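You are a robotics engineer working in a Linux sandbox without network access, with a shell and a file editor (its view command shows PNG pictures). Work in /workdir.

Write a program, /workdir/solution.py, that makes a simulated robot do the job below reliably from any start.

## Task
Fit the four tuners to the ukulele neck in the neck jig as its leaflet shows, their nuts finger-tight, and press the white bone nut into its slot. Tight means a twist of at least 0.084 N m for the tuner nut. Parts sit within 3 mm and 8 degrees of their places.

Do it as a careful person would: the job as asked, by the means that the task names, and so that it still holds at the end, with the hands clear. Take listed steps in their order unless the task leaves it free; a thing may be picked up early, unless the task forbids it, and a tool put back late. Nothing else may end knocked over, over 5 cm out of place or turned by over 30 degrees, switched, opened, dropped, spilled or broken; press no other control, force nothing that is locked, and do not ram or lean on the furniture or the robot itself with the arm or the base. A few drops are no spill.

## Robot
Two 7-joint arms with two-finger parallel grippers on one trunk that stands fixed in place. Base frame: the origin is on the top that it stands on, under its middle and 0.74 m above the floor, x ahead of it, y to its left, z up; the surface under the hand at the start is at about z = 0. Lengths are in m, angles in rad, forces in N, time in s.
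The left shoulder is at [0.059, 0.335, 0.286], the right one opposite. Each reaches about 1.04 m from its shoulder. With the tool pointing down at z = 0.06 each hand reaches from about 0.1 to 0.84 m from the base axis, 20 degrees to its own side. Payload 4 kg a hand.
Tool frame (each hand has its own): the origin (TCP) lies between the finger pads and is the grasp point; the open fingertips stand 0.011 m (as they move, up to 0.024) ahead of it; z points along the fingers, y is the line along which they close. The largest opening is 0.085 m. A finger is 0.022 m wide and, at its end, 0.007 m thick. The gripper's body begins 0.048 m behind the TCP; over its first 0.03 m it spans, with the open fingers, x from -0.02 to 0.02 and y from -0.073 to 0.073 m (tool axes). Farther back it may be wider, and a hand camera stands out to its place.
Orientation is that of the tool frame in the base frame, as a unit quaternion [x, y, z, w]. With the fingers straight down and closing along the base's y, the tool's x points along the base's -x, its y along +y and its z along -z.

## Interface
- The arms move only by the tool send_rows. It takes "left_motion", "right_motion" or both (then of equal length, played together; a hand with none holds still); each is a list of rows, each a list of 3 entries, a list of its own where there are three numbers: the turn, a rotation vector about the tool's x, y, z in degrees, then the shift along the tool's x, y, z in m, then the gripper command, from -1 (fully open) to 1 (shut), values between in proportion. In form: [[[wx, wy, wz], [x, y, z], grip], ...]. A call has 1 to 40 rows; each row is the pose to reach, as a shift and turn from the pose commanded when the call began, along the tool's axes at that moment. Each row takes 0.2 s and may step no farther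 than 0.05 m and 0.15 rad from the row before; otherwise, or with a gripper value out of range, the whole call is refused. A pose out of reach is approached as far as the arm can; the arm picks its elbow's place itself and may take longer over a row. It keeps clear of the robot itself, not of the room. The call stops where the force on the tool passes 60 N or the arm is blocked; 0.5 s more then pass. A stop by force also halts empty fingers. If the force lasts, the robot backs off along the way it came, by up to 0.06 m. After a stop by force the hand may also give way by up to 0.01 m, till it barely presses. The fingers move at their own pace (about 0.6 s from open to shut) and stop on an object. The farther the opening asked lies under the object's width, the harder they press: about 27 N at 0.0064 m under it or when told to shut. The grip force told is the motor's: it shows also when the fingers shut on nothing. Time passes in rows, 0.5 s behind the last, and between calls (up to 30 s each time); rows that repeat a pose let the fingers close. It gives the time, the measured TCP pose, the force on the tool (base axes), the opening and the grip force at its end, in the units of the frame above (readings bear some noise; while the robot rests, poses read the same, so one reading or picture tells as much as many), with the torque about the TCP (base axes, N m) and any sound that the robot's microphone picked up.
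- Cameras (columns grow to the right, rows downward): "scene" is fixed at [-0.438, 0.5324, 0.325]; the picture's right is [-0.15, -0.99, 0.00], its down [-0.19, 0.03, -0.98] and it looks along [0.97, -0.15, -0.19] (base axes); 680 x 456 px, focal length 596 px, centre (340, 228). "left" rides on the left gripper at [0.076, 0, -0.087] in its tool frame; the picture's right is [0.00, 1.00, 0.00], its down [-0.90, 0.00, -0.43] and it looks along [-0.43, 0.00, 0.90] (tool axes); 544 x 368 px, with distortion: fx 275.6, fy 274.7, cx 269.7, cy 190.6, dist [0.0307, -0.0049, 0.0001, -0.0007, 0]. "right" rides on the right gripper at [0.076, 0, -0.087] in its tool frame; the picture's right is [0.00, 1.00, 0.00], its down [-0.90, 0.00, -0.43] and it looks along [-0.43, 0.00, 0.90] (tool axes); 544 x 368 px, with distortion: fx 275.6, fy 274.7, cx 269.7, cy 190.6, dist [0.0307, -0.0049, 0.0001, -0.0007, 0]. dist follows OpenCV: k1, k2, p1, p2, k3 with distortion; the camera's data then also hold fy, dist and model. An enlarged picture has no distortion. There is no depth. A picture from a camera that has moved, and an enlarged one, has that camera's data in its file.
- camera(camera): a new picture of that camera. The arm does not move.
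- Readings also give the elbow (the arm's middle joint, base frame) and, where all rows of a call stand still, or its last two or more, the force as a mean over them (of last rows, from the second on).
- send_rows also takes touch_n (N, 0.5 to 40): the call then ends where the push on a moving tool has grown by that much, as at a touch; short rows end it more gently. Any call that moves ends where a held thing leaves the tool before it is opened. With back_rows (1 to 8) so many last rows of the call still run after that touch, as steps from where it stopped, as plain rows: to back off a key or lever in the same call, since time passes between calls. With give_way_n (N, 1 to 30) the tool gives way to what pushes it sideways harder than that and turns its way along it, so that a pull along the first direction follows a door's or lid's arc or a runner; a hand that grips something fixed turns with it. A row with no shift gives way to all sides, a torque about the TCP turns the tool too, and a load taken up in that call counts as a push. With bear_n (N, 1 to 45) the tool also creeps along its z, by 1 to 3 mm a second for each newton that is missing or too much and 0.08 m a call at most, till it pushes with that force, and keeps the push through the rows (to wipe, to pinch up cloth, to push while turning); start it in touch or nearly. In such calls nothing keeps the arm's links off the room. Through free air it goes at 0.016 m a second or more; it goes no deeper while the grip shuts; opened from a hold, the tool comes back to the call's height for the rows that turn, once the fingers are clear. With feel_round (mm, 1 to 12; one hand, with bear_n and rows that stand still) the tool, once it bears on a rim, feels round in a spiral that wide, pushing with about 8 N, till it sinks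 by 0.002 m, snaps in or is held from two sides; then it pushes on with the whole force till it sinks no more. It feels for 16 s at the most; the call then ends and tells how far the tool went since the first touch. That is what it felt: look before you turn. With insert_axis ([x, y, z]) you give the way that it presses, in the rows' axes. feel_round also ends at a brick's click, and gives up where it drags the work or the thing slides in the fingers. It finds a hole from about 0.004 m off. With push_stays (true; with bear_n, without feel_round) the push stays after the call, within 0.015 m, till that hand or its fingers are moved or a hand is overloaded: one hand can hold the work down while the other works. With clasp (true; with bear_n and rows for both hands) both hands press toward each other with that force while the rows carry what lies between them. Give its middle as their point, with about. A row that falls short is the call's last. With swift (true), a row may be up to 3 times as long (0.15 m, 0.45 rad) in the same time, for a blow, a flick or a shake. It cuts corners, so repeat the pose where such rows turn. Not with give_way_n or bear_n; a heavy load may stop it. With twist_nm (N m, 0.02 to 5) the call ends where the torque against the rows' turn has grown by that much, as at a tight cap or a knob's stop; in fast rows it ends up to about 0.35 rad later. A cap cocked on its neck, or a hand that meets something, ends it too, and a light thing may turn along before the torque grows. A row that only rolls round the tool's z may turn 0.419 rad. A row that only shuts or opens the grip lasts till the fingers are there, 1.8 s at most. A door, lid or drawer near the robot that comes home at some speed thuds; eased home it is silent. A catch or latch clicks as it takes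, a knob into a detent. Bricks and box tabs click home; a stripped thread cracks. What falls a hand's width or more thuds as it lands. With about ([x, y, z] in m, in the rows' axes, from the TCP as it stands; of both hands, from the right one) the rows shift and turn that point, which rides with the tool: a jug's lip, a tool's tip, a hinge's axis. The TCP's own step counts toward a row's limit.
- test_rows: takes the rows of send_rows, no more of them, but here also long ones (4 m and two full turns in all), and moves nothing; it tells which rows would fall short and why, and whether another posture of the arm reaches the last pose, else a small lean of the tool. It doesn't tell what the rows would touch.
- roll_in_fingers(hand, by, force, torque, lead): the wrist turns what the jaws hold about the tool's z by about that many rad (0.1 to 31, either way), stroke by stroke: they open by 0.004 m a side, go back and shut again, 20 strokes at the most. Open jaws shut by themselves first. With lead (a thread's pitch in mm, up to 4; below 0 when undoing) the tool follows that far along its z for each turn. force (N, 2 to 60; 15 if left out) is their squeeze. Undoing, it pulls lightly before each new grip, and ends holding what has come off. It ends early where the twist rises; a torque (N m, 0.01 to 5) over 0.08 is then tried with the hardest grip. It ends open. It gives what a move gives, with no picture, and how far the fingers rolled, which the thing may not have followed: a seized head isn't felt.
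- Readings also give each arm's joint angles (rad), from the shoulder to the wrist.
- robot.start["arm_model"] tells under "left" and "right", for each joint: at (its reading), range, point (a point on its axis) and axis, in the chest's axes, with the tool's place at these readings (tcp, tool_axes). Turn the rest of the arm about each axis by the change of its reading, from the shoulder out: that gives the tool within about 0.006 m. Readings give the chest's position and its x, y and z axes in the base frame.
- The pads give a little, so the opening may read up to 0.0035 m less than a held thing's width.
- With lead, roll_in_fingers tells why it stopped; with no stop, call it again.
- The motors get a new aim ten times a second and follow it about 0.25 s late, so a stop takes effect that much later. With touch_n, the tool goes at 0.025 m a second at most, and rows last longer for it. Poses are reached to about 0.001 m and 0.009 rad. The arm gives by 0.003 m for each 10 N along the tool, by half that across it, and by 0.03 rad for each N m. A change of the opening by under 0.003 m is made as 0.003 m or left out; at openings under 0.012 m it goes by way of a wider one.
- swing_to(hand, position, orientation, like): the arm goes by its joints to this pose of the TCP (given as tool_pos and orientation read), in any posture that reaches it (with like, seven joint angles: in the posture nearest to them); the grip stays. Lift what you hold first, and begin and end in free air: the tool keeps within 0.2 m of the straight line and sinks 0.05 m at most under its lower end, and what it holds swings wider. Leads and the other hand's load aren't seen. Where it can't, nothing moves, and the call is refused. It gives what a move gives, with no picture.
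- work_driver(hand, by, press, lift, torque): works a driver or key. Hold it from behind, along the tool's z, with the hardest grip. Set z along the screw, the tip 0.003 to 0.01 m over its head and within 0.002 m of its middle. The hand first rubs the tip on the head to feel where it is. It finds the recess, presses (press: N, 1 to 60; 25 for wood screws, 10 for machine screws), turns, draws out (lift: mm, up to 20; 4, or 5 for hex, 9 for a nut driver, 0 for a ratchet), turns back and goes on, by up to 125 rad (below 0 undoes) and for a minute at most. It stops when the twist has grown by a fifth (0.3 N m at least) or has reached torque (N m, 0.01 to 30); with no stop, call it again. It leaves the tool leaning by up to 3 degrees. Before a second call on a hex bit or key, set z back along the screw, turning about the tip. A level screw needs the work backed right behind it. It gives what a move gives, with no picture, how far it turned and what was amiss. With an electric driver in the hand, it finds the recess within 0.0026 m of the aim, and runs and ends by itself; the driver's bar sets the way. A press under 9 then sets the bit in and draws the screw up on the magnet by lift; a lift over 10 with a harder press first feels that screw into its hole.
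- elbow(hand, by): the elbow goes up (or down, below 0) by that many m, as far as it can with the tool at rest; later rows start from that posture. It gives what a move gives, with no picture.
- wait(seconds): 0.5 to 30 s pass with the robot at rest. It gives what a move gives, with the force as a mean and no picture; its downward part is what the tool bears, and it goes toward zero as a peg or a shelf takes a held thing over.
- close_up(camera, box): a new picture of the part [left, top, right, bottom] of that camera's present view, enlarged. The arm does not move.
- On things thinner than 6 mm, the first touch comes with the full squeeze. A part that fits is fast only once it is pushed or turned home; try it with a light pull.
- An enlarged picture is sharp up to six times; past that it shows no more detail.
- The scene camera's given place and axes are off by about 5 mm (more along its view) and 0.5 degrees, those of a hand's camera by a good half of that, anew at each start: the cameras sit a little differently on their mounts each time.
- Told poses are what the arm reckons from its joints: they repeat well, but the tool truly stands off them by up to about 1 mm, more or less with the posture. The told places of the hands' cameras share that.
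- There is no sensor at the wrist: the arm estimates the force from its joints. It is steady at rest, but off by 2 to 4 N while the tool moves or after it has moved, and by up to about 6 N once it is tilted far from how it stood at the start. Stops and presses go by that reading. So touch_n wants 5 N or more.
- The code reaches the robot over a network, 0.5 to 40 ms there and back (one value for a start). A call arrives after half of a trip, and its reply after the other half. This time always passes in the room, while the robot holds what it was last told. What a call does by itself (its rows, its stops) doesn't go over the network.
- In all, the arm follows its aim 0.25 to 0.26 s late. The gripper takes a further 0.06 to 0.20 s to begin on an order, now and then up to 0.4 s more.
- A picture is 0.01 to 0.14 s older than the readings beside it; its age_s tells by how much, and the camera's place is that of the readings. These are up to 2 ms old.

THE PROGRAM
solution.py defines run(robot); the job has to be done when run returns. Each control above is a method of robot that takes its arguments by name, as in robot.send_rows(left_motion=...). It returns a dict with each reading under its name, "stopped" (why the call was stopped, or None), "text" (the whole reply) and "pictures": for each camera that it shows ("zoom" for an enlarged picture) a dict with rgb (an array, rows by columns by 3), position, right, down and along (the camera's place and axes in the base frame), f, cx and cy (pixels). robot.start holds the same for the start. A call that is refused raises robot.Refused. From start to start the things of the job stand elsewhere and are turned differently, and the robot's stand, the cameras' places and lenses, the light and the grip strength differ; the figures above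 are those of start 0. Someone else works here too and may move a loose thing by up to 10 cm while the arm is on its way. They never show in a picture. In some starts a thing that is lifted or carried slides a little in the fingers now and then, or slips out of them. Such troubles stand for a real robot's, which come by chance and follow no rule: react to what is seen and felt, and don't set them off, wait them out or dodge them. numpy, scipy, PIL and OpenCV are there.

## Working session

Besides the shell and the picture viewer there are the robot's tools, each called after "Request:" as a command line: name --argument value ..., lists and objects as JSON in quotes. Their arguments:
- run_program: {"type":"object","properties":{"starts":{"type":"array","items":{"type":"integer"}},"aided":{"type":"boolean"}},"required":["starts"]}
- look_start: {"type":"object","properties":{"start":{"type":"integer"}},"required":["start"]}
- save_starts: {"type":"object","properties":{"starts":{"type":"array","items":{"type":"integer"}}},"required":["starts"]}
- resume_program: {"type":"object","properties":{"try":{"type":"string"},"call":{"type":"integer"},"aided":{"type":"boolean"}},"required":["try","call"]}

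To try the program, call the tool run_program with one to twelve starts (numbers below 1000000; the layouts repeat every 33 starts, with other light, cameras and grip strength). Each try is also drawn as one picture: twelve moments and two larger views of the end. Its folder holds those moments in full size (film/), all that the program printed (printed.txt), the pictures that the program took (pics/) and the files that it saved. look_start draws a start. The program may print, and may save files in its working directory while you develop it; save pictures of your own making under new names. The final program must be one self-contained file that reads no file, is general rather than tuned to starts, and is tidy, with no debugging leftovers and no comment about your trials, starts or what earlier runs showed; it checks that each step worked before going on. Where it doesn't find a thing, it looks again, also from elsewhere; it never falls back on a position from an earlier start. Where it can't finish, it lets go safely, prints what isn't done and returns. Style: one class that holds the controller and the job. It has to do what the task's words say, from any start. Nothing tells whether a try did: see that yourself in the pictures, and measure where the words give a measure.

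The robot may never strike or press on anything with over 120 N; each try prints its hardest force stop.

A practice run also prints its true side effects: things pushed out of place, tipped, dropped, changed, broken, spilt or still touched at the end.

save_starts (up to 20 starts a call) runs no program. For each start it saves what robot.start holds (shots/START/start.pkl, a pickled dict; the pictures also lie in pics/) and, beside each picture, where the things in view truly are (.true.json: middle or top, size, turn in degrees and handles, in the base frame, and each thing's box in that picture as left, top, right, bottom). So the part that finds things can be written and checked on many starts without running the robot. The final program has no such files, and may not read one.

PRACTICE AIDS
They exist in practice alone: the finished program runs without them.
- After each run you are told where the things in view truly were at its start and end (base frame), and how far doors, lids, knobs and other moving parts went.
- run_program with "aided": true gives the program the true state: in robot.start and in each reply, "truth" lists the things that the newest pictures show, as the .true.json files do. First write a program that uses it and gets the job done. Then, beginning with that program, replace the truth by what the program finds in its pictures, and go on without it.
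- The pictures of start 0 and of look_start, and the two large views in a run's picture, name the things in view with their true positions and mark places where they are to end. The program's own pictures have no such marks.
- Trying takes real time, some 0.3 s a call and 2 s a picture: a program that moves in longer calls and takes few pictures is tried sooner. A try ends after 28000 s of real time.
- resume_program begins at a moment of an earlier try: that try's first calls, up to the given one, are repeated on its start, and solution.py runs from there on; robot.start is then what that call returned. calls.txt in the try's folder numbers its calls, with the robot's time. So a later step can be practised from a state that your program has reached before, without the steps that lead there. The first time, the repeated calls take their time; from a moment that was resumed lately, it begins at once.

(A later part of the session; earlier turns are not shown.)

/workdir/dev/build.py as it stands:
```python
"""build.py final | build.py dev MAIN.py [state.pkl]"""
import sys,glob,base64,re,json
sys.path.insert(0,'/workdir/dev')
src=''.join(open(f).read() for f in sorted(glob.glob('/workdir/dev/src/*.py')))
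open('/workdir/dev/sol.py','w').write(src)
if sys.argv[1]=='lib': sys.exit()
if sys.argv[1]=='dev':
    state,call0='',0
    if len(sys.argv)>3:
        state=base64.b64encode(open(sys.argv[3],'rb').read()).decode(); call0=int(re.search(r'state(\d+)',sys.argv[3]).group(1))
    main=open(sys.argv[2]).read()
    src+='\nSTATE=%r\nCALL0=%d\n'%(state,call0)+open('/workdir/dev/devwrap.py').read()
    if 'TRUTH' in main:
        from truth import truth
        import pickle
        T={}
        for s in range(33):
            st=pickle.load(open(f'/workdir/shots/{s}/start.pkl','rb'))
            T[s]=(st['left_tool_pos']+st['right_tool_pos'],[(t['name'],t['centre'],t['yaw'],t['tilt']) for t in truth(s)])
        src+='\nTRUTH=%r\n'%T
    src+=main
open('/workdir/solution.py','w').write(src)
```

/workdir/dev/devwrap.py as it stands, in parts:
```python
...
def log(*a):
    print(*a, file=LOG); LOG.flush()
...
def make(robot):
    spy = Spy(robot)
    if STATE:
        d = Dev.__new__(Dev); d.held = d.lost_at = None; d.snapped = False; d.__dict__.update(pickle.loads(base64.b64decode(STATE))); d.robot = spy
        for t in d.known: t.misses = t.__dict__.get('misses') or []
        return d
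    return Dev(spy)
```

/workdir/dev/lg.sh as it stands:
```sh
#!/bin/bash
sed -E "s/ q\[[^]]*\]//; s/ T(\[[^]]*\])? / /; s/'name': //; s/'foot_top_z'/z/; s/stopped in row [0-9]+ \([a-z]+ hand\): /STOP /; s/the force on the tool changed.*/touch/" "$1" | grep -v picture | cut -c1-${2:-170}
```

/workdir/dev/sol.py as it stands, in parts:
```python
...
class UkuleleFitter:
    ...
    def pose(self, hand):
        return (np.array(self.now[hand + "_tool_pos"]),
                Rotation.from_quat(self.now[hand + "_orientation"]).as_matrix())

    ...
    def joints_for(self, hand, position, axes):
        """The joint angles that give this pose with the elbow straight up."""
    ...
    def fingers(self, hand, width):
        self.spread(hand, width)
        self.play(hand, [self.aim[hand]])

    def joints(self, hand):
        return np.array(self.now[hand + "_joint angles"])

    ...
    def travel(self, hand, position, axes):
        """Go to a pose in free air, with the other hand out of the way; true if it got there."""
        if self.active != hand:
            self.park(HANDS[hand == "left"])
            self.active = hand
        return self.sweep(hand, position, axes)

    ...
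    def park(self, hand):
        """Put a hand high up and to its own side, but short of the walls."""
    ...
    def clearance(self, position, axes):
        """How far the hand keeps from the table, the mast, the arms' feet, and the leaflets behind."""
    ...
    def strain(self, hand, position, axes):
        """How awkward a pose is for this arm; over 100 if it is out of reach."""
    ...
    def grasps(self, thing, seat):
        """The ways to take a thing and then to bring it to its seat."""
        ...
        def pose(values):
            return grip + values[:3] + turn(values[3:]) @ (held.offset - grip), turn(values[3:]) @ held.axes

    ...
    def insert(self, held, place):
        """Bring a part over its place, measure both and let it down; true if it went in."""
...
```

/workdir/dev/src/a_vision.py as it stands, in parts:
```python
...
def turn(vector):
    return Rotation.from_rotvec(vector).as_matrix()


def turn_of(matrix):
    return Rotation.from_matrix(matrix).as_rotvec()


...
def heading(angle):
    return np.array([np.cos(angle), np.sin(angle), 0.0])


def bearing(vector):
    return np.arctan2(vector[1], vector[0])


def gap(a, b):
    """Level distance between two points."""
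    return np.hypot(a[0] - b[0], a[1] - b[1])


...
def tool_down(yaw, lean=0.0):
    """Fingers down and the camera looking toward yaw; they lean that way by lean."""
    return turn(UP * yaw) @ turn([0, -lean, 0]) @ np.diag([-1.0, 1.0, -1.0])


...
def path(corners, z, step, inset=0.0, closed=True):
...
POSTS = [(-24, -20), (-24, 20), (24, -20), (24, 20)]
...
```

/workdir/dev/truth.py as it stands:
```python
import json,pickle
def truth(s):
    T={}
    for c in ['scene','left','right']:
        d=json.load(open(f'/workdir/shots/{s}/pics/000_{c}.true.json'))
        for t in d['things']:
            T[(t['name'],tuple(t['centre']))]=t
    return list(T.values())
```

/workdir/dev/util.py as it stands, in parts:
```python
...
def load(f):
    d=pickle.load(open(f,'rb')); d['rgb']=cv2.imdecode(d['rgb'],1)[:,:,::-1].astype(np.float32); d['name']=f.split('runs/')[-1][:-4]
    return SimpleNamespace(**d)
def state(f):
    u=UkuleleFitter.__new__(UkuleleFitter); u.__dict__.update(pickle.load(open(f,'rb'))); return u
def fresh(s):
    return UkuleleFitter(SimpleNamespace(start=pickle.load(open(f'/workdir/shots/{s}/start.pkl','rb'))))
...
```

```bash
cd /workdir; bash dev/lg.sh runs/022_start23/log.txt 190 | awk '/state 331/,/short nut/' | head -24;  bash dev/lg.sh runs/022_start23/log.txt 190 | awk '/state 358/,/short nut/' | head -70; grep -h -A4 "^grasp .* nut" runs/0{04,05,06,07,08,09,10,11,12,13,14}*/log.txt 2>/dev/null | grep -E "w0.0[01][0-9]+ f[1-9][0-9]" | grep -oE "w0.0[0-9]+ f[0-9]+" | sort | uniq -c
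```

```text
== state 331 before nut (-24, -20)
#332 t538.1 send_ r n1  p[0.2987, 0.1146, 0.0885] F[-0.7, 0.3, -1.2] w0.0705 f0 
#333 t538.8 send_ r n1  p[0.2985, 0.1142, 0.0919] F[-0.4, 0.1, -0.9] w0.0705 f0 
#334 t540.9 swing r n0  p[0.3278, -0.1043, 0.0917] F[-0.6, -0.2, -1.6] w0.0705 f0 
   truth {'tuner nut', 'centre': [0.328, -0.105, 0.003], 'yaw': -125.0, 'tilt': 0, z: [0.0, 0.006]} rel tcp [-0.6281 -0.6175 88.6986]
pinpoint nut True [ 0.3278 -0.1044  0.      0.4189] [ 0.3267 -0.1047  0.      0.4353]
grasp right nut [ 0.3267 -0.1047  0.0252] z axis [ 0.  0. -1.] offset [ 0.      0.     25.1978]
#336 t542.3 send_ r n1  p[0.3267, -0.1045, 0.0871] F[-0.4, -0.5, -1.0] w0.0219 f0 
#337 t546.0 send_ r n16 {'touch_n': 7.0} p[0.3264, -0.1048, 0.025] F[1.1, -2.4, 1.1] w0.0219 f0 
#338 t546.9 send_ r n1  p[0.3263, -0.1049, 0.025] F[1.2, -2.4, 1.1] w0.0129 f24 
#339 t548.4 send_ r n5  p[0.3267, -0.1046, 0.0922] F[0.7, -0.2, -1.5] w0.0129 f24 
grasped True
#340 t554.4 swing r n0  p[0.3389, 0.0659, 0.0918] F[-0.8, -2.0, 0.3] w0.0129 f24 
#341 t555.1 send_ r n1  p[0.3389, 0.0659, 0.1052] F[-0.7, -1.8, 0.8] w0.0129 f24 
   truth {'brass tuner washer', 'centre': [0.341, 0.066, 0.037], 'yaw': -69.0, 'tilt': 0, z: [0.036, 0.038]} rel tcp [ 1.3487  1.5425 68.2016]
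   truth {'ukulele tuner', 'centre': [0.352, 0.066, 0.033], 'yaw': -89.0, 'tilt': 0, z: [0.012, 0.054]} rel tcp [ 7.6576 10.5489 72.2118]
   truth {'tuner nut', 'centre': [0.34, 0.066, 0.084], 'yaw': 145.0, 'tilt': 0, z: [0.08, 0.087]} rel tcp [ 0.732   0.8064 21.2008]
held nut 0.7 [ 0.2978  0.0418 -0.      0.     -0.      0.    ]
mark 0.5 [ 0.0109  0.1949 -0.0053  0.    ]
#343 t556.3 send_ r n3  p[0.3385, 0.0661, 0.0826] F[-1.9, -0.7, 0.8] w0.0129 f24 
#344 t558.4 send_ r n8 {'touch_n': 7.0} p[0.3387, 0.0664, 0.0698] F[-1.0, -1.3, 5.8] w0.0129 f24 
short nut [0.0824 0.2563 0.1015]
== state 358 before nut (-24, 20)
#359 t760.7 send_ r n1  p[0.3384, 0.0658, 0.0922] F[-0.8, 0.4, 1.3] w0.0699 f0 
#360 t763.1 swing r n0  p[0.2787, -0.1479, 0.0924] F[-0.4, -0.8, -1.5] w0.0699 f0 
   truth {'tuner nut', 'centre': [0.279, -0.148, 0.003], 'yaw': -175.0, 'tilt': 0, z: [0.0, 0.006]} rel tcp [ 0.3818 -0.2761 89.3993]
pinpoint nut True [ 0.2786 -0.1483  0.      0.6283] [ 0.2782 -0.1486  0.      0.6243]
grasp right nut [ 0.2782 -0.1486  0.0252] z axis [ 0.  0. -1.] offset [ 0.      0.     25.1978]
#362 t764.5 send_ r n1  p[0.2779, -0.1486, 0.0866] F[0.0, -1.0, 0.9] w0.0219 f0 
#363 t768.2 send_ r n16 {'touch_n': 7.0} p[0.2785, -0.1489, 0.0247] F[-1.2, -0.8, 2.1] w0.0219 f0 
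#364 t769.3 send_ r n1  p[0.2785, -0.1489, 0.0247] F[-1.2, -0.8, 2.1] w0.0000 f19 
#365 t770.4 send_ r n1  p[0.2785, -0.1489, 0.0247] F[-1.3, -0.7, 1.9] w0.0207 f0 
#366 t771.3 send_ r n2  p[0.2781, -0.1487, 0.0926] F[-0.9, -1.4, -2.1] w0.0207 f0 
grasped False
#367 t772.8 send_ r n1  p[0.2779, -0.1486, 0.0922] F[-1.0, -0.8, -2.1] w0.0708 f0 
#368 t774.4 swing r n0  p[0.3478, -0.2028, 0.092] F[-1.6, 0.2, -0.9] w0.0708 f0 
   truth {'tuner nut', 'centre': [0.348, -0.203, 0.003], 'yaw': -178.0, 'tilt': 0, z: [0.0, 0.006]} rel tcp [ 0.3653 -0.5486 88.998 ]
pinpoint nut True [ 0.3474 -0.2026  0.      0.6283] [ 0.3249 -0.1973  0.      0.7072]
grasp right nut [ 0.3249 -0.1973  0.0252] z axis [ 0.  0. -1.] offset [ 0.      0.     25.1978]
#370 t775.7 send_ r n1  p[0.3248, -0.1976, 0.0873] F[0.4, -0.1, -0.6] w0.0219 f0 
#371 t779.6 send_ r n16 {'touch_n': 7.0} p[0.3254, -0.1971, 0.0305] F[-0.9, -0.7, -1.3] w0.0219 f0 STOP touch
#372 t780.5 send_ r n2  p[0.3255, -0.1974, 0.092] F[-1.4, 0.4, -0.7] w0.0219 f0 
grasped False
#373 t782.1 send_ r n1  p[0.3249, -0.1978, 0.0915] F[-1.4, 0.5, -0.4] w0.0708 f0 
#374 t782.9 swing r n0  p[0.3248, -0.1978, 0.0915] F[-1.3, 0.3, -0.4] w0.0708 f0 
   truth {'tuner nut', 'centre': [0.326, -0.197, 0.003], 'yaw': -170.0, 'tilt': 0, z: [0.0, 0.006]} rel tcp [-1.0653 -1.3722 88.4947]
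pinpoint nut True [ 0.3249 -0.1973  0.      0.7072] [ 0.3469 -0.2025  0.      0.5539]
grasp right nut [ 0.3469 -0.2025  0.0252] z axis [ 0.  0. -1.] offset [ 0.      0.     25.1978]
#376 t784.5 send_ r n2  p[0.3469, -0.203, 0.0869] F[-1.0, -1.8, 0.4] w0.0225 f0 
#377 t788.4 send_ r n16 {'touch_n': 7.0} p[0.3467, -0.2018, 0.0299] F[-2.1, -0.6, 2.1] w0.0225 f0 STOP touch
#378 t789.3 send_ r n2  p[0.3467, -0.2023, 0.0927] F[-1.3, 1.3, -1.3] w0.0225 f0 
grasped False
#379 t790.8 send_ r n1  p[0.3468, -0.2022, 0.0922] F[-1.1, 1.3, -1.2] w0.0699 f0 
#380 t792.3 swing r n0  p[0.2781, -0.1489, 0.0917] F[-0.7, -1.7, -0.4] w0.0699 f0 
pinpoint nut False [ 0.2782 -0.1486  0.      0.6243] [ 0.2782 -0.1486  0.      0.6243]
#382 t793.6 send_ r n3  p[0.278, -0.1486, 0.1702] F[0.0, -1.5, -0.4] w0.0852 f0 
LOOKED ROUND [('nut', 0.96, [0.121, -0.267]), ('bone nut', 0.93, [0.485, -0.216]), ('nut', 0.95, [0.326, -0.198]), ('nut', 0.92, [0.348, -0.203])]
#384 t795.6 send_ r n1  p[0.278, -0.1486, 0.1699] F[0.0, -1.4, -0.4] w0.0699 f0 
#385 t800.6 swing r n0  p[0.3262, -0.1978, 0.0923] F[-1.2, -0.8, 0.5] w0.0699 f0 
   truth {'tuner nut', 'centre': [0.326, -0.197, 0.003], 'yaw': -170.0, 'tilt': 0, z: [0.0, 0.006]} rel tcp [-0.3815 -0.9182 89.2983]
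pinpoint nut True [ 0.3262 -0.1978  0.      0.8378] [ 0.3472 -0.2025  0.      0.5577]
grasp right nut [ 0.3472 -0.2025  0.0252] z axis [ 0.  0. -1.] offset [ 0.      0.     25.1978]
#387 t802.4 send_ r n3  p[0.3477, -0.2025, 0.0864] F[-2.0, -0.7, -0.4] w0.0219 f0 
#388 t806.1 send_ r n16 {'touch_n': 7.0} p[0.3472, -0.2029, 0.0244] F[-0.7, -2.1, -0.5] w0.0219 f0 
#389 t807.2 send_ r n1  p[0.3472, -0.2029, 0.0245] F[-0.6, -2.0, -0.6] w0.0129 f24 
#390 t808.8 send_ r n5  p[0.3478, -0.2025, 0.0927] F[-1.0, -1.2, -1.0] w0.0129 f24 
grasped True
#391 t811.9 swing r n0  p[0.2988, 0.0666, 0.0921] F[-0.9, -0.7, -0.2] w0.0129 f24 
#392 t812.6 send_ r n1  p[0.299, 0.0656, 0.1043] F[-1.8, -0.4, -0.4] w0.0129 f24 
   truth {'ukulele tuner', 'centre': [0.288, 0.066, 0.033], 'yaw': 91.0, 'tilt': 0, z: [0.012, 0.054]} rel tcp [-5.4331 -9.7977 71.2695]
   truth {'brass tuner washer', 'centre': [0.3, 0.066, 0.037], 'yaw': -97.0, 'tilt': 0, z: [0.036, 0.038]} rel tcp [ 0.8103  0.4629 67.3021]
   truth {'tuner nut', 'centre': [0.3, 0.065, 0.083], 'yaw': -92.0, 'tilt': 0, z: [0.08, 0.087]} rel tcp [-0.0087  1.1082 21.3031]
held nut 0.79 [ 0.0398  0.1084 -0.      0.     -0.      0.    ]
mark 0.44 [ 0.2158  0.3677 -0.0051  0.    ]
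#394 t813.9 send_ r n3  p[0.2994, 0.0662, 0.0821] F[-1.0, -1.0, 0.5] w0.0129 f24 
#395 t816.6 send_ r n9 {'touch_n': 7.0} p[0.2989, 0.0661, 0.0693] F[-0.9, -1.5, 1.3] w0.0129 f24 STOP touch
short nut [-0.0047 -0.287   0.2014]
      2 w0.0061 f22
      1 w0.0061 f33
      1 w0.0061 f34
      1 w0.0061 f36
      1 w0.0061 f37
      2 w0.0127 f38
      1 w0.0129 f34
      1 w0.0129 f35
      2 w0.0131 f23
```

```bash
cd /workdir; python3 - <<'E'
import sys; sys.path.insert(0,'dev')
from util import *
for t in truth(23):
    if 'nut' in t['name']: print(t['name'],t['centre'],t['yaw'])
u=state('runs/022_start23/state0331.pkl'); print([(t.name,t.pose[:2].round(3)) for t in u.known], u.jig, u.shoulder)
E
grep -E "^#(36[2-6]) " runs/022_start23/log.txt | cut -c1-300; bash dev/lg.sh runs/022_start23/log.txt 190 | awk '/state 435/,/#447/' | head -20; sed -n '/#364 /,+3p' runs/022_start23/calls.txt | head; grep -n "^364" -A2 runs/022_start23/calls.txt | cut -c1-300; grep -E "^#43[6-9]" runs/022_start23/log.txt | cut -c1-200
```

```text
tuner nut [0.328, -0.105, 0.003] -125.0
tuner nut [0.279, -0.148, 0.003] -175.0
tuner nut [0.348, -0.203, 0.003] -178.0
white bone nut [0.487, -0.216, 0.005] 32.0
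[('nut', array([ 0.328, -0.104])), ('nut', array([ 0.121, -0.267])), ('nut', array([ 0.279, -0.148])), ('nut', array([ 0.347, -0.203])), ('bone nut', array([ 0.485, -0.216]))] [ 0.3196  0.0903 -0.0004  1.5713] {'left': array([0.0599, 0.33  , 0.2858]), 'right': array([ 0.0599, -0.33  ,  0.2858])}
#362 t764.5 send_ r n1  p[0.2779, -0.1486, 0.0866] F[0.0, -1.0, 0.9] T w0.0219 f0 q[0.71, 0.36, 0.03, 2.34, -0.03, 0.45, -2.13] 
#363 t768.2 send_ r n16 {'touch_n': 7.0} p[0.2785, -0.1489, 0.0247] F[-1.2, -0.8, 2.1] T[0.11, -0.05, -0.2] w0.0219 f0 q[0.7, 0.56, 0.01, 2.39, -0.05, 0.2, -2.1] 
#364 t769.3 send_ r n1  p[0.2785, -0.1489, 0.0247] F[-1.2, -0.8, 2.1] T w0.0000 f19 q[0.7, 0.56, 0.01, 2.39, -0.05, 0.2, -2.1] 
#365 t770.4 send_ r n1  p[0.2785, -0.1489, 0.0247] F[-1.3, -0.7, 1.9] T w0.0207 f0 q[0.7, 0.56, 0.01, 2.39, -0.05, 0.2, -2.1] 
#366 t771.3 send_ r n2  p[0.2781, -0.1487, 0.0926] F[-0.9, -1.4, -2.1] T w0.0207 f0 q[0.73, 0.34, 0.05, 2.33, -0.04, 0.47, -2.11] 
== state 435 before nut (24, 20)
#436 t1241.7 send_ l n1  p[0.4398, 0.3301, 0.4703] F[1.4, 0.7, 0.9] w0.0705 f0 
#437 t1244.5 swing r n0  p[-0.0008, -0.0163, 0.3607] F[-2.5, -2.3, -0.8] w0.0213 f0 
#438 t1251.5 swing r n0  p[0.2864, -0.5563, 0.3596] F[-0.8, 0.1, -0.1] w0.0213 f0 
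#439 t1254.8 swing r n0  p[0.3288, -0.5986, 0.47] F[-2.2, 0.8, -1.3] w0.0213 f0 
#440 swing_to REFUSED it found no way there; nothing moved
#441 t1257.0 swing l n0  p[0.3795, 0.332, 0.36] F[1.4, 1.5, 0.0] w0.0705 f0 
#442 t1269.8 swing l n0  p[0.0921, 0.0116, 0.3596] F[-0.2, 2.5, -1.2] w0.0705 f0 
#443 swing_to REFUSED it found no way there; nothing moved
#444 t1271.5 swing l n0  p[0.0908, 0.012, 0.3597] F[-1.0, 2.4, -0.4] w0.0705 f0 
#445 t1273.0 swing l n0  p[0.0925, 0.012, 0.3597] F[-1.1, 2.4, -0.3] w0.0705 f0 
#446 swing_to REFUSED it found no way there; nothing moved
LOOKED ROUND [('bone nut', 0.93, [0.485, -0.216]), ('nut', 0.88, [0.121, -0.265])]
#448 t1274.9 send_ l n1  p[0.0924, 0.012, 0.3597] F[-1.1, 2.4, -0.2] w0.0705 f0 
#449 swing_to REFUSED it found no way there; nothing moved
#450 t1276.5 swing l n0  p[0.089, 0.0109, 0.3595] F[-0.1, 2.5, -0.3] w0.0705 f0 
#451 t1278.1 swing l n0  p[0.0919, 0.0115, 0.3603] F[0.0, 2.1, -0.5] w0.0705 f0 
#452 swing_to REFUSED it found no way there; nothing moved
#453 t1279.7 swing l n0  p[0.0884, 0.0114, 0.3604] F[0.3, 1.1, -0.7] w0.0705 f0 
#454 t1281.3 swing l n0  p[0.0916, 0.0116, 0.36] F[-0.3, 0.8, 0.0] w0.0705 f0 
364:364 769.3 s send_rows
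365-365 770.4 s send_rows
366-366 771.3 s send_rows
#436 t1241.7 send_ l n1  p[0.4398, 0.3301, 0.4703] F[1.4, 0.7, 0.9] T w0.0705 f0 q[0.01, 0.18, 0.02, 1.13, -0.0, 1.83, 2.35] 
#437 t1244.5 swing r n0  p[-0.0008, -0.0163, 0.3607] F[-2.5, -2.3, -0.8] T w0.0213 f0 q[1.72, 0.02, -0.04, 1.67, -0.0, 1.45, -2.22] 
#438 t1251.5 swing r n0  p[0.2864, -0.5563, 0.3596] F[-0.8, 0.1, -0.1] T w0.0213 f0 q[0.28, -0.01, 1.08, 1.7, 0.01, 1.45, -2.21] 
#439 t1254.8 swing r n0  p[0.3288, -0.5986, 0.47] F[-2.2, 0.8, -1.3] T w0.0213 f0 q[-0.74, 0.18, 0.06, 1.14, -0.0, 1.82, -2.33] 
```

```bash
cd /workdir; cat dev/truth.py; python3 - <<'E'
import sys; sys.path.insert(0,'dev')
from util import *
for s in range(33):
    T=truth(s); u=fresh(s)
    c={k:[t for t in T if t['name']==n] for k,n in (('t','ukulele tuner'),('w','brass tuner washer'),('n','tuner nut'),('b','white bone nut'),('N','ukulele neck'))}
    near=[(k,t['centre'][:2],round(min(gap(t['centre'],sh) for sh in u.shoulder.values()),3), round(gap(t['centre'],(0,0)),3)) for k in c for t in c[k] if min(gap(t['centre'],sh) for sh in u.shoulder.values())<0.24 or gap(t['centre'],(0,0))<0.2]
    print(s,''.join(k+str(len(v)) for k,v in c.items()),round(u.shoulder['left'][1],3),near)
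E
```

```text
import json,pickle
def truth(s):
    T={}
    for c in ['scene','left','right']:
        d=json.load(open(f'/workdir/shots/{s}/pics/000_{c}.true.json'))
        for t in d['things']:
            T[(t['name'],tuple(t['centre']))]=t
    return list(T.values())
0 t4w4n4b1N1 0.33 [('n', [0.282, 0.336], np.float64(0.222), np.float64(0.439))]
1 t3w4n4b1N1 0.33 [('t', [0.214, -0.311], np.float64(0.155), np.float64(0.378)), ('t', [0.049, -0.08], np.float64(0.25), np.float64(0.094))]
2 t4w4n3b1N1 0.33 [('t', [0.208, -0.263], np.float64(0.162), np.float64(0.335)), ('t', [0.046, -0.12], np.float64(0.21), np.float64(0.129))]
3 t4w4n4b1N1 0.33 [('n', [0.297, 0.343], np.float64(0.237), np.float64(0.454))]
4 t4w4n3b1N1 0.33 [('t', [0.126, -0.191], np.float64(0.154), np.float64(0.229)), ('t', [0.176, -0.055], np.float64(0.299), np.float64(0.184)), ('b', [0.226, -0.228], np.float64(0.195), np.float64(0.321))]
5 t3w4n4b1N1 0.33 [('t', [0.157, -0.151], np.float64(0.203), np.float64(0.218)), ('t', [0.065, 0.12], np.float64(0.21), np.float64(0.136)), ('w', [0.254, -0.209], np.float64(0.228), np.float64(0.329)), ('b', [-0.051, -0.109], np.float64(0.247), np.float64(0.12))]
6 t4w4n4b1N1 0.33 [('t', [0.052, -0.115], np.float64(0.215), np.float64(0.126)), ('n', [0.231, -0.18], np.float64(0.227), np.float64(0.293)), ('n', [0.132, -0.038], np.float64(0.301), np.float64(0.137)), ('b', [0.054, -0.166], np.float64(0.164), np.float64(0.175))]
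7 t1w4n4b1N1 0.33 [('n', [0.191, -0.157], np.float64(0.217), np.float64(0.247)), ('n', [0.181, -0.254], np.float64(0.143), np.float64(0.312)), ('b', [0.27, -0.246], np.float64(0.226), np.float64(0.365))]
8 t4w4n4b1N1 0.33 []
9 t4w4n4b1N1 0.33 [('t', [0.171, 0.047], np.float64(0.304), np.float64(0.177)), ('t', [0.266, -0.238], np.float64(0.226), np.float64(0.357)), ('n', [0.194, 0.242], np.float64(0.16), np.float64(0.31)), ('n', [0.175, -0.129], np.float64(0.232), np.float64(0.217)), ('b', [0.161, -0.049], np.float64(0.299), np.float64(0.168))]
10 t4w4n4b1N1 0.33 [('t', [0.274, 0.238], np.float64(0.233), np.float64(0.363))]
11 t4w4n4b1N1 0.33 [('t', [0.187, -0.183], np.float64(0.194), np.float64(0.262)), ('t', [0.124, -0.208], np.float64(0.138), np.float64(0.242)), ('n', [0.181, 0.056], np.float64(0.3), np.float64(0.189)), ('b', [0.191, 0.209], np.float64(0.178), np.float64(0.283))]
12 t1w4n4b1N1 0.33 [('t', [0.061, -0.138], np.float64(0.192), np.float64(0.151)), ('n', [0.04, -0.177], np.float64(0.154), np.float64(0.181)), ('n', [0.111, -0.173], np.float64(0.165), np.float64(0.206)), ('b', [0.136, 0.02], np.float64(0.319), np.float64(0.137))]
13 t4w4n4b1N1 0.33 []
14 t4w4n3b1N1 0.33 [('t', [0.005, 0.104], np.float64(0.233), np.float64(0.104)), ('t', [0.173, -0.204], np.float64(0.169), np.float64(0.267)), ('n', [0.129, -0.115], np.float64(0.226), np.float64(0.173)), ('b', [0.127, -0.024], np.float64(0.313), np.float64(0.129))]
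15 t4w4n4b1N1 0.33 [('t', [0.166, -0.077], np.float64(0.274), np.float64(0.183)), ('t', [0.134, -0.218], np.float64(0.134), np.float64(0.256)), ('t', [0.262, -0.259], np.float64(0.214), np.float64(0.368))]
16 t4w4n3b1N1 0.33 [('t', [0.183, 0.052], np.float64(0.304), np.float64(0.19)), ('t', [0.241, -0.213], np.float64(0.216), np.float64(0.322)), ('n', [0.192, -0.268], np.float64(0.146), np.float64(0.33)), ('n', [0.245, -0.357], np.float64(0.187), np.float64(0.433))]
17 t3w4n4b1N1 0.33 [('t', [0.214, -0.267], np.float64(0.167), np.float64(0.342))]
18 t3w4n4b1N1 0.33 [('t', [0.286, -0.284], np.float64(0.231), np.float64(0.403))]
19 t4w4n3b1N1 0.33 [('t', [0.018, -0.256], np.float64(0.085), np.float64(0.257)), ('t', [0.095, -0.169], np.float64(0.165), np.float64(0.194)), ('t', [0.129, -0.021], np.float64(0.317), np.float64(0.131)), ('n', [0.16, -0.123], np.float64(0.23), np.float64(0.202)), ('b', [0.174, -0.231], np.float64(0.151), np.float64(0.289))]
20 t4w4n4b1N1 0.33 []
21 t4w4n4b1N1 0.33 [('t', [0.285, -0.329], np.float64(0.225), np.float64(0.435)), ('t', [0.127, -0.191], np.float64(0.154), np.float64(0.229)), ('n', [0.175, -0.185], np.float64(0.185), np.float64(0.255))]
22 t4w4n3b1N1 0.33 [('n', [0.19, 0.181], np.float64(0.198), np.float64(0.262)), ('n', [0.11, 0.036], np.float64(0.298), np.float64(0.116))]
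23 t4w4n3b1N1 0.33 [('t', [0.178, 0.089], np.float64(0.268), np.float64(0.199)), ('t', [0.199, -0.208], np.float64(0.185), np.float64(0.288))]
24 t4w4n4b1N1 0.33 [('t', [0.163, 0.156], np.float64(0.202), np.float64(0.226)), ('n', [0.148, 0.222], np.float64(0.139), np.float64(0.267)), ('n', [0.038, 0.174], np.float64(0.158), np.float64(0.178))]
25 t4w4n4b1N1 0.33 [('t', [0.175, -0.226], np.float64(0.155), np.float64(0.286)), ('t', [0.147, -0.04], np.float64(0.303), np.float64(0.152)), ('n', [0.212, -0.145], np.float64(0.239), np.float64(0.257)), ('n', [0.139, 0.155], np.float64(0.192), np.float64(0.208)), ('b', [0.255, -0.215], np.float64(0.226), np.float64(0.334))]
26 t4w4n4b1N1 0.33 [('t', [0.14, -0.167], np.float64(0.182), np.float64(0.218)), ('t', [0.199, -0.239], np.float64(0.166), np.float64(0.311)), ('t', [0.233, -0.361], np.float64(0.176), np.float64(0.43)), ('n', [0.176, -0.048], np.float64(0.305), np.float64(0.182))]
27 t4w4n4b1N1 0.33 [('t', [0.189, -0.051], np.float64(0.307), np.float64(0.196))]
28 t4w4n4b1N1 0.33 [('t', [0.1, -0.091], np.float64(0.243), np.float64(0.135)), ('t', [0.118, -0.025], np.float64(0.311), np.float64(0.121)), ('t', [0.267, -0.242], np.float64(0.225), np.float64(0.36)), ('n', [0.21, -0.258], np.float64(0.166), np.float64(0.333)), ('b', [0.117, 0.053], np.float64(0.283), np.float64(0.128))]
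29 t4w4n4b1N1 0.33 [('t', [0.027, -0.235], np.float64(0.101), np.float64(0.237)), ('t', [0.186, 0.156], np.float64(0.215), np.float64(0.243)), ('n', [0.2, -0.241], np.float64(0.166), np.float64(0.313)), ('b', [0.091, -0.162], np.float64(0.171), np.float64(0.186))]
30 t4w4n4b1N1 0.33 [('t', [0.171, -0.078], np.float64(0.275), np.float64(0.188)), ('t', [0.193, 0.032], np.float64(0.326), np.float64(0.196)), ('t', [0.161, 0.206], np.float64(0.16), np.float64(0.261))]
31 t2w4n3b1N1 0.33 [('b', [0.197, 0.223], np.float64(0.174), np.float64(0.298))]
32 t4w4n4b1N1 0.33 [('t', [0.109, -0.054], np.float64(0.28), np.float64(0.122)), ('t', [0.186, -0.293], np.float64(0.131), np.float64(0.347)), ('n', [0.254, -0.208], np.float64(0.229), np.float64(0.328)), ('n', [0.187, -0.228], np.float64(0.163), np.float64(0.295))]
```

```bash
cd /workdir; ls runs/022_start23/film | head -20; python3 - <<'E'
import sys; sys.path.insert(0,'dev')
from util import *
u=state('runs/022_start23/state0435.pkl'); u.robot=None
th=[t for t in u.known if t.name=='nut'][0]; print(th.pose)
seat=u.seat('nut',POSTS[3])
ways=list(u.grasps(th,seat))
for w in ways:
    w.tot=w.cost+sum(u.strain(w.hand,*p) for p in w.poses)
for w in sorted(ways,key=lambda w:w.tot)[:8]:
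    p,a=w.poses[0]; print(w.hand,round(w.tot,1),p,'yaw',np.degrees(bearing(-a[:,0])).round(),a[:,2],u.joints_for(w.hand,p,a).round(2),u.clearance(p,a).round(3))
print(u.arms['left']['range'])
E
```

```text
00_216s.png
01_260s.png
02_323s.png
03_384s.png
04_450s.png
05_529s.png
06_656s.png
07_812s.png
08_1005s.png
09_1211s.png
10_1496s.png
11_1678s.png
[ 0.1214 -0.2671  0.      0.4189]
left 11.4 [ 0.1214 -0.2671  0.092 ] yaw -156.0 [ 0.  0. -1.] [ 1.47  0.88  0.    1.19  0.    1.07 -1.89] -0.027
left 11.7 [ 0.1227 -0.2665  0.092 ] yaw -156.0 [-0.0548 -0.0244 -0.9982] [ 1.43  0.87  0.    1.22 -0.07  1.03 -1.82] -0.017
left 12.1 [ 0.124  -0.2659  0.092 ] yaw -156.0 [-0.1094 -0.0487 -0.9928] [ 1.4   0.86  0.    1.25 -0.14  1.01 -1.75] -0.006
left 12.8 [ 0.1253 -0.2654  0.092 ] yaw -156.0 [-0.1636 -0.0728 -0.9838] [ 1.37  0.85  0.    1.27 -0.21  0.99 -1.67] 0.002
left 14.1 [ 0.1214 -0.2671  0.092 ] yaw -96.0 [ 0.  0. -1.] [ 1.47  0.88  0.    1.19  0.    1.07 -2.93] -0.027
left 14.4 [ 0.1269 -0.2647  0.092 ] yaw -156.0 [-0.226  -0.1006 -0.9689] [ 1.33  0.85  0.    1.3  -0.3   0.97 -1.58] 0.008
left 14.6 [ 0.1215 -0.2657  0.092 ] yaw -96.0 [-0.0063 -0.0596 -0.9982] [ 1.46  0.84  0.    1.29 -0.02  0.96 -2.92] -0.02
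left 15.3 [ 0.1214 -0.2671  0.092 ] yaw 144.0 [ 0.  0. -1.] [ 1.47  0.88  0.    1.19  0.    1.07 -0.84] -0.046
[[-3.05433, 3.05433], [-2.19911, 2.19911], [-3.05433, 3.05433], [0.03491, 2.53073], [-3.05433, 3.05433], [-2.04204, 2.04204], [-3.05433, 3.05433]]
```

View /workdir/runs/022_start23/film.png

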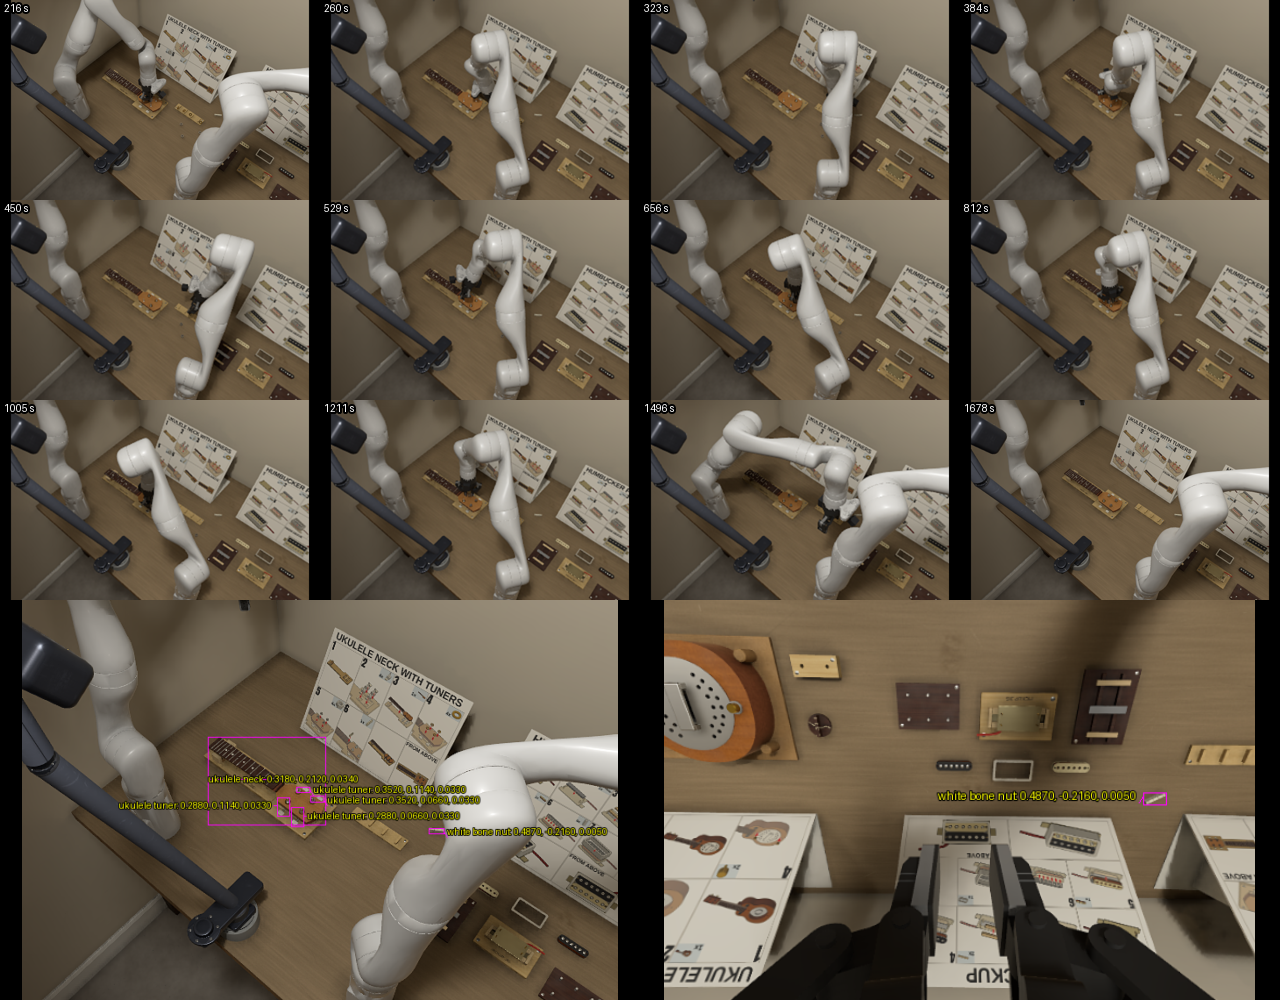

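```bash
cd /workdir; cat > dev/m7.py <<'E'
def run(robot):
    d = make(robot); d.jig = np.array([0.3196, 0.0903, -0.0004, 1.5713]); h = 'left'
    d.park('right'); d.active = 'left'; d.fingers(h, 0.03)
    d.travel(h, np.array([0.24, -0.12, 0.092]), tool_down(-2.0))
    rng = np.random.default_rng(0); out = []
    foot = d.shoulder['right']
    for k in range(420):
        if k < 300:
            r, b = rng.uniform(0.075, 0.15), rng.uniform(0.3, 2.2); c = foot
        else:
            r, b = rng.uniform(0.07, 0.14), rng.uniform(-1.9, 1.5); c = d.chest
        yaw = rng.uniform(-np.pi, np.pi); lean = rng.uniform(-0.4, 0.4); cant = rng.choice([0, 0.09, -0.09]); z = rng.choice([0.026, 0.092])
        p = np.array([*(c + r * heading(b))[:2], z]); a = tool_down(yaw, lean) @ turn([cant, 0, 0])
        if not -0.035 < d.clearance(p, a) < 0.04 and k % 4: continue
        start, tool = d.aim[h]
        o = robot.test_rows(left_motion=[[np.degrees(turn_of(tool.T @ a)).tolist(), (tool.T @ (p - start)).tolist(), d.grip[h]]])
        out.append((p, a, o['text'], d.joints_for(h, p, a)))
        if len(out) < 4: log({k: v for k, v in o.items() if k != 'pictures'})
    pickle.dump((out, d.joints('right')), open('tests.pkl', 'wb'))
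E
python3 dev/build.py dev dev/m7.py
```

```text
(no output)
```

Request:
run_program --starts '[23]' --aided true

```text
start 23: the program ran to its end; ended at 27 s after 342 calls; force stops 0; side effects: none; picture: runs/023_start23/film.png
truly, at the start (base frame, m): ukulele neck middle [0.431, 0.314, 0.011], turned -87.0 degrees; ukulele tuner middle [0.178, 0.089, 0.021], turned -25.0 degrees; brass tuner washer middle [0.39, -0.037, 0.012], turned -100.0 degrees; ukulele tuner middle [0.199, -0.208, 0.021], turned 86.0 degrees; brass tuner washer middle [0.397, -0.07, 0.011], turned -89.0 degrees; ukulele tuner middle [0.474, -0.082, 0.021], turned 115.0 degrees; brass tuner washer middle [0.401, -0.108, 0.007], turned -89.0 degrees; ukulele tuner middle [0.27, -0.04, 0.021], turned 68.0 degrees; brass tuner washer middle [0.397, -0.173, 0.007], turned -92.0 degrees; tuner nut middle [0.328, -0.105, 0.003], turned -125.0 degrees; tuner nut middle [0.279, -0.148, 0.003], turned -175.0 degrees; tuner nut middle [0.348, -0.203, 0.003], turned -178.0 degrees; white bone nut middle [0.487, -0.216, 0.005], turned 32.0 degrees; tuner leaflet middle [0.622, 0.063, 0.133], turned -91.0 degrees; maple spacer middle [0.362, -0.35, 0.016], turned -90.0 degrees; cream slug coil middle [0.425, -0.39, 0.006], turned -90.0 degrees
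truly, at the end (base frame, m): ukulele neck middle [0.431, 0.314, 0.011], turned -87.0 degrees; ukulele tuner middle [0.178, 0.089, 0.021], turned -25.0 degrees; brass tuner washer middle [0.39, -0.037, 0.012], turned -100.0 degrees; ukulele tuner middle [0.199, -0.208, 0.021], turned 86.0 degrees; brass tuner washer middle [0.397, -0.07, 0.011], turned -89.0 degrees; ukulele tuner middle [0.474, -0.082, 0.021], turned 115.0 degrees; brass tuner washer middle [0.397, -0.173, 0.007], turned -92.0 degrees; tuner nut middle [0.279, -0.148, 0.003], turned -175.0 degrees; tuner nut middle [0.348, -0.203, 0.003], turned -178.0 degrees; white bone nut middle [0.487, -0.216, 0.005], turned 32.0 degrees; cream slug coil middle [0.425, -0.39, 0.006], turned -90.0 degrees; pickup base plate middle [0.341, -0.513, 0.024], turned -90.0 degrees; tuner leaflet middle [0.622, 0.063, 0.133], turned -91.0 degrees; open nickel cover middle [0.431, -0.5, 0.009], turned -90.0 degrees
```

```bash
cd /workdir; grep -v "^#" runs/023_start23/log.txt | cut -c1-700; python3 - <<'E'
import pickle,re,collections
out,q=pickle.load(open('/workdir/runs/023_start23/tests.pkl','rb')); print(len(out),q)
for k,v in collections.Counter(re.sub(r'-?[0-9.]+','#',o[2]) for o in out).most_common(12): print(v,k[:420])
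E
```

```text
{'stopped': None, 'text': 'left hand would fall short: row 1 (row 1: the arm would meet the other arm; short by 0.036 m and 0.227 rad; no clear posture reaches the last pose from here; it does with the tool turned by [-0.227, -0.07, -0.105] rad about the base axes)', 'left hand would fall short': 'row 1 (row 1: the arm would meet the other arm; short by 0.036 m and 0.227 rad; no clear posture reaches the last pose from here; it does with the tool turned by [-0.227, -0.07, -0.105] rad about the base axes)', 'truth': [{'name': 'ukulele neck', 'centre': [0.431, 0.314, 0.011], 'size': [0.376, 0.074, 0.021], 'yaw': -87.0, 'tilt': 0, 'foot_top_z': [0.0, 0.021]}, {'name': 'ukulele tuner', 'centre':
{'stopped': None, 'text': 'every row is in reach', 'every row is in reach': '', 'truth': [{'name': 'ukulele neck', 'centre': [0.431, 0.314, 0.011], 'size': [0.376, 0.074, 0.021], 'yaw': -87.0, 'tilt': 0, 'foot_top_z': [0.0, 0.021]}, {'name': 'ukulele tuner', 'centre': [0.178, 0.089, 0.021], 'size': [0.022, 0.044, 0.042], 'yaw': -25.0, 'tilt': 0, 'foot_top_z': [0.0, 0.042]}, {'name': 'brass tuner washer', 'centre': [0.39, -0.037, 0.012], 'size': [0.016, 0.016, 0.002], 'yaw': -100.0, 'tilt': 54, 'foot_top_z': [0.004, 0.021]}, {'name': 'ukulele tuner', 'centre': [0.199, -0.208, 0.021], 'size': [0.022, 0.044, 0.042], 'yaw': 86.0, 'tilt': 0, 'foot_top_z': [0.0, 0.042]}, {'name': 'brass tuner wash
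{'stopped': None, 'text': "left hand would fall short: row 1 (row 1: the arm would meet the robot's body; short by 0.13 m and 1.955 rad; no clear posture reaches the last pose from here)", 'left hand would fall short': "row 1 (row 1: the arm would meet the robot's body; short by 0.13 m and 1.955 rad; no clear posture reaches the last pose from here)", 'truth': [{'name': 'ukulele neck', 'centre': [0.431, 0.314, 0.011], 'size': [0.376, 0.074, 0.021], 'yaw': -87.0, 'tilt': 0, 'foot_top_z': [0.0, 0.021]}, {'name': 'ukulele tuner', 'centre': [0.178, 0.089, 0.021], 'size': [0.022, 0.044, 0.042], 'yaw': -25.0, 'tilt': 0, 'foot_top_z': [0.0, 0.042]}, {'name': 'brass tuner washer', 'centre': [0.39, -
339 [-0.806  0.182 -0.021  1.131  0.003  1.827  2.34 ]
136 every row is in reach
82 left hand would fall short: row # (row #: the arm would meet the robot's body; short by # m and # rad; no clear posture reaches the last pose from here; it does with the tool turned by [#, #, #] rad about the base axes)
54 left hand would fall short: row # (row #: the arm would meet the robot's body; short by # m and # rad; another posture of the arm reaches the last pose)
31 left hand would fall short: row # (row #: the arm would meet the other arm; short by # m and # rad; no clear posture reaches the last pose from here; it does with the tool turned by [#, #, #] rad about the base axes)
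15 left hand would fall short: row # (row #: the arm would meet the robot's body; short by # m and # rad; no clear posture reaches the last pose from here)
6 left hand would fall short: row # (row #: the arm would meet the other arm; short by # m and # rad; no clear posture reaches the last pose from here)
6 left hand would fall short: row # (row #: joint # at its end (# is at the shoulder); short by # m and # rad; no clear posture reaches the last pose from here; it does with the tool turned by [#, #, #] rad about the base axes)
5 left hand would fall short: row # (row #: joint # at its end (# is at the shoulder); short by # m and # rad; another posture of the arm reaches the last pose)
1 left hand would fall short: row # (row #: the arm is stretched; short by # m and # rad; no clear posture reaches the last pose from here; it does with the tool turned by [#, #, #] rad about the base axes)
1 left hand would fall short: row # (row #: the arm would meet the other arm; short by # m and # rad; another posture of the arm reaches the last pose)
1 left hand would fall short: row # (row #: joint #, # at its end (# is at the shoulder); short by # m and # rad; no clear posture reaches the last pose from here; it does with the tool turned by [#, #, #] rad about the base axes)
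1 left hand would fall short: row # (row #: joint #, # at its end (# is at the shoulder); short by # m and # rad; another posture of the arm reaches the last pose)
```

```bash
cd /workdir; cat > dev/t10.py <<'E'
import sys; sys.path.insert(0,'dev')
from util import *
out,q=pickle.load(open('/workdir/runs/023_start23/tests.pkl','rb'))
u=fresh(23); u.jig=np.array([0.3196, 0.0903, -0.0004, 1.5713])
rows=[]
for p,a,t,j in out:
    ok='no clear' not in t
    why='body' if 'body' in t else 'arm' if 'other arm' in t else 'joint' if 'joint' in t else 'ok'
    rows.append((ok,why,'foot' if gap(p,u.shoulder['right'])<0.16 else 'mast',u.clearance(p,a),p,a,j))
for zone in ('foot','mast'):
    for lo in np.arange(-0.05,0.05,0.01):
        r=[x for x in rows if x[2]==zone and lo<=x[3]<lo+0.01]
        print(zone,round(lo,2),len(r),sum(x[0] for x in r),[x[1] for x in r if not x[0]][:9])
# fit: hand points vs. foot cylinder
import itertools
F=[x for x in rows if x[2]=='foot' and x[1]!='joint']; y=np.array([x[0] for x in F])
def model(v,x):
    p,a=x[4],x[5]
    B=np.array([[v[0],0,-0.1,v[1]],[0,0.04,-0.06,v[2]],[0,-0.04,-0.06,v[2]],[0,0,-0.16,v[3]],[0,0,-0.31,v[4]],[0,0,0,v[5]]])
    P=p+B[:,:3]@a.T
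    return np.min(gap(P.T,u.shoulder['right'])-0.07-B[:,3])
def loss(v):
    m=np.array([model(v,x) for x in F]); return np.sum(np.logaddexp(0,-np.where(y,1,-1)*m/0.003))
r=optimize.minimize(loss,[0.08,0.035,0.025,0.045,0.045,0.02],method='Nelder-Mead',options=dict(maxfev=600)); print(r.x,r.fun)
m=np.array([model(r.x,x) for x in F]); print('wrong',sorted((round(a*1000),b) for a,b in zip(m,y) if (a>0)!=b))
E
python3 dev/t10.py
```

```text
foot -0.05 6 0 ['body', 'body', 'arm', 'body', 'body', 'arm']
foot -0.04 18 0 ['arm', 'body', 'body', 'body', 'body', 'body', 'arm', 'body', 'body']
foot -0.03 41 5 ['body', 'body', 'body', 'body', 'body', 'body', 'body', 'ok', 'arm']
foot -0.02 23 7 ['arm', 'body', 'body', 'body', 'arm', 'arm', 'body', 'arm', 'body']
foot -0.01 49 37 ['body', 'body', 'body', 'arm', 'arm', 'body', 'arm', 'body', 'arm']
foot 0.0 28 27 ['body']
foot 0.01 23 23 []
foot 0.02 15 15 []
foot 0.03 2 2 []
foot 0.04 3 3 []
mast -0.05 1 1 []
mast -0.04 6 2 ['body', 'body', 'body', 'body']
mast -0.03 19 10 ['body', 'body', 'joint', 'body', 'body', 'body', 'body', 'body', 'body']
mast -0.02 22 14 ['joint', 'body', 'body', 'body', 'body', 'body', 'body', 'body']
mast -0.01 13 9 ['body', 'joint', 'body', 'body']
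mast 0.0 17 16 ['joint']
mast 0.01 9 9 []
mast 0.02 8 8 []
mast 0.03 8 6 ['joint', 'joint']
mast 0.04 1 1 []
[0.0531 0.0292 0.0079 0.0417 0.0258 0.0094] 26.54148863665321
wrong [(-6, np.True_), (-4, np.True_), (-4, np.True_), (-3, np.True_), (-1, np.True_), (-1, np.True_), (1, np.False_), (1, np.False_), (2, np.False_), (3, np.False_), (3, np.False_), (5, np.False_)]
```

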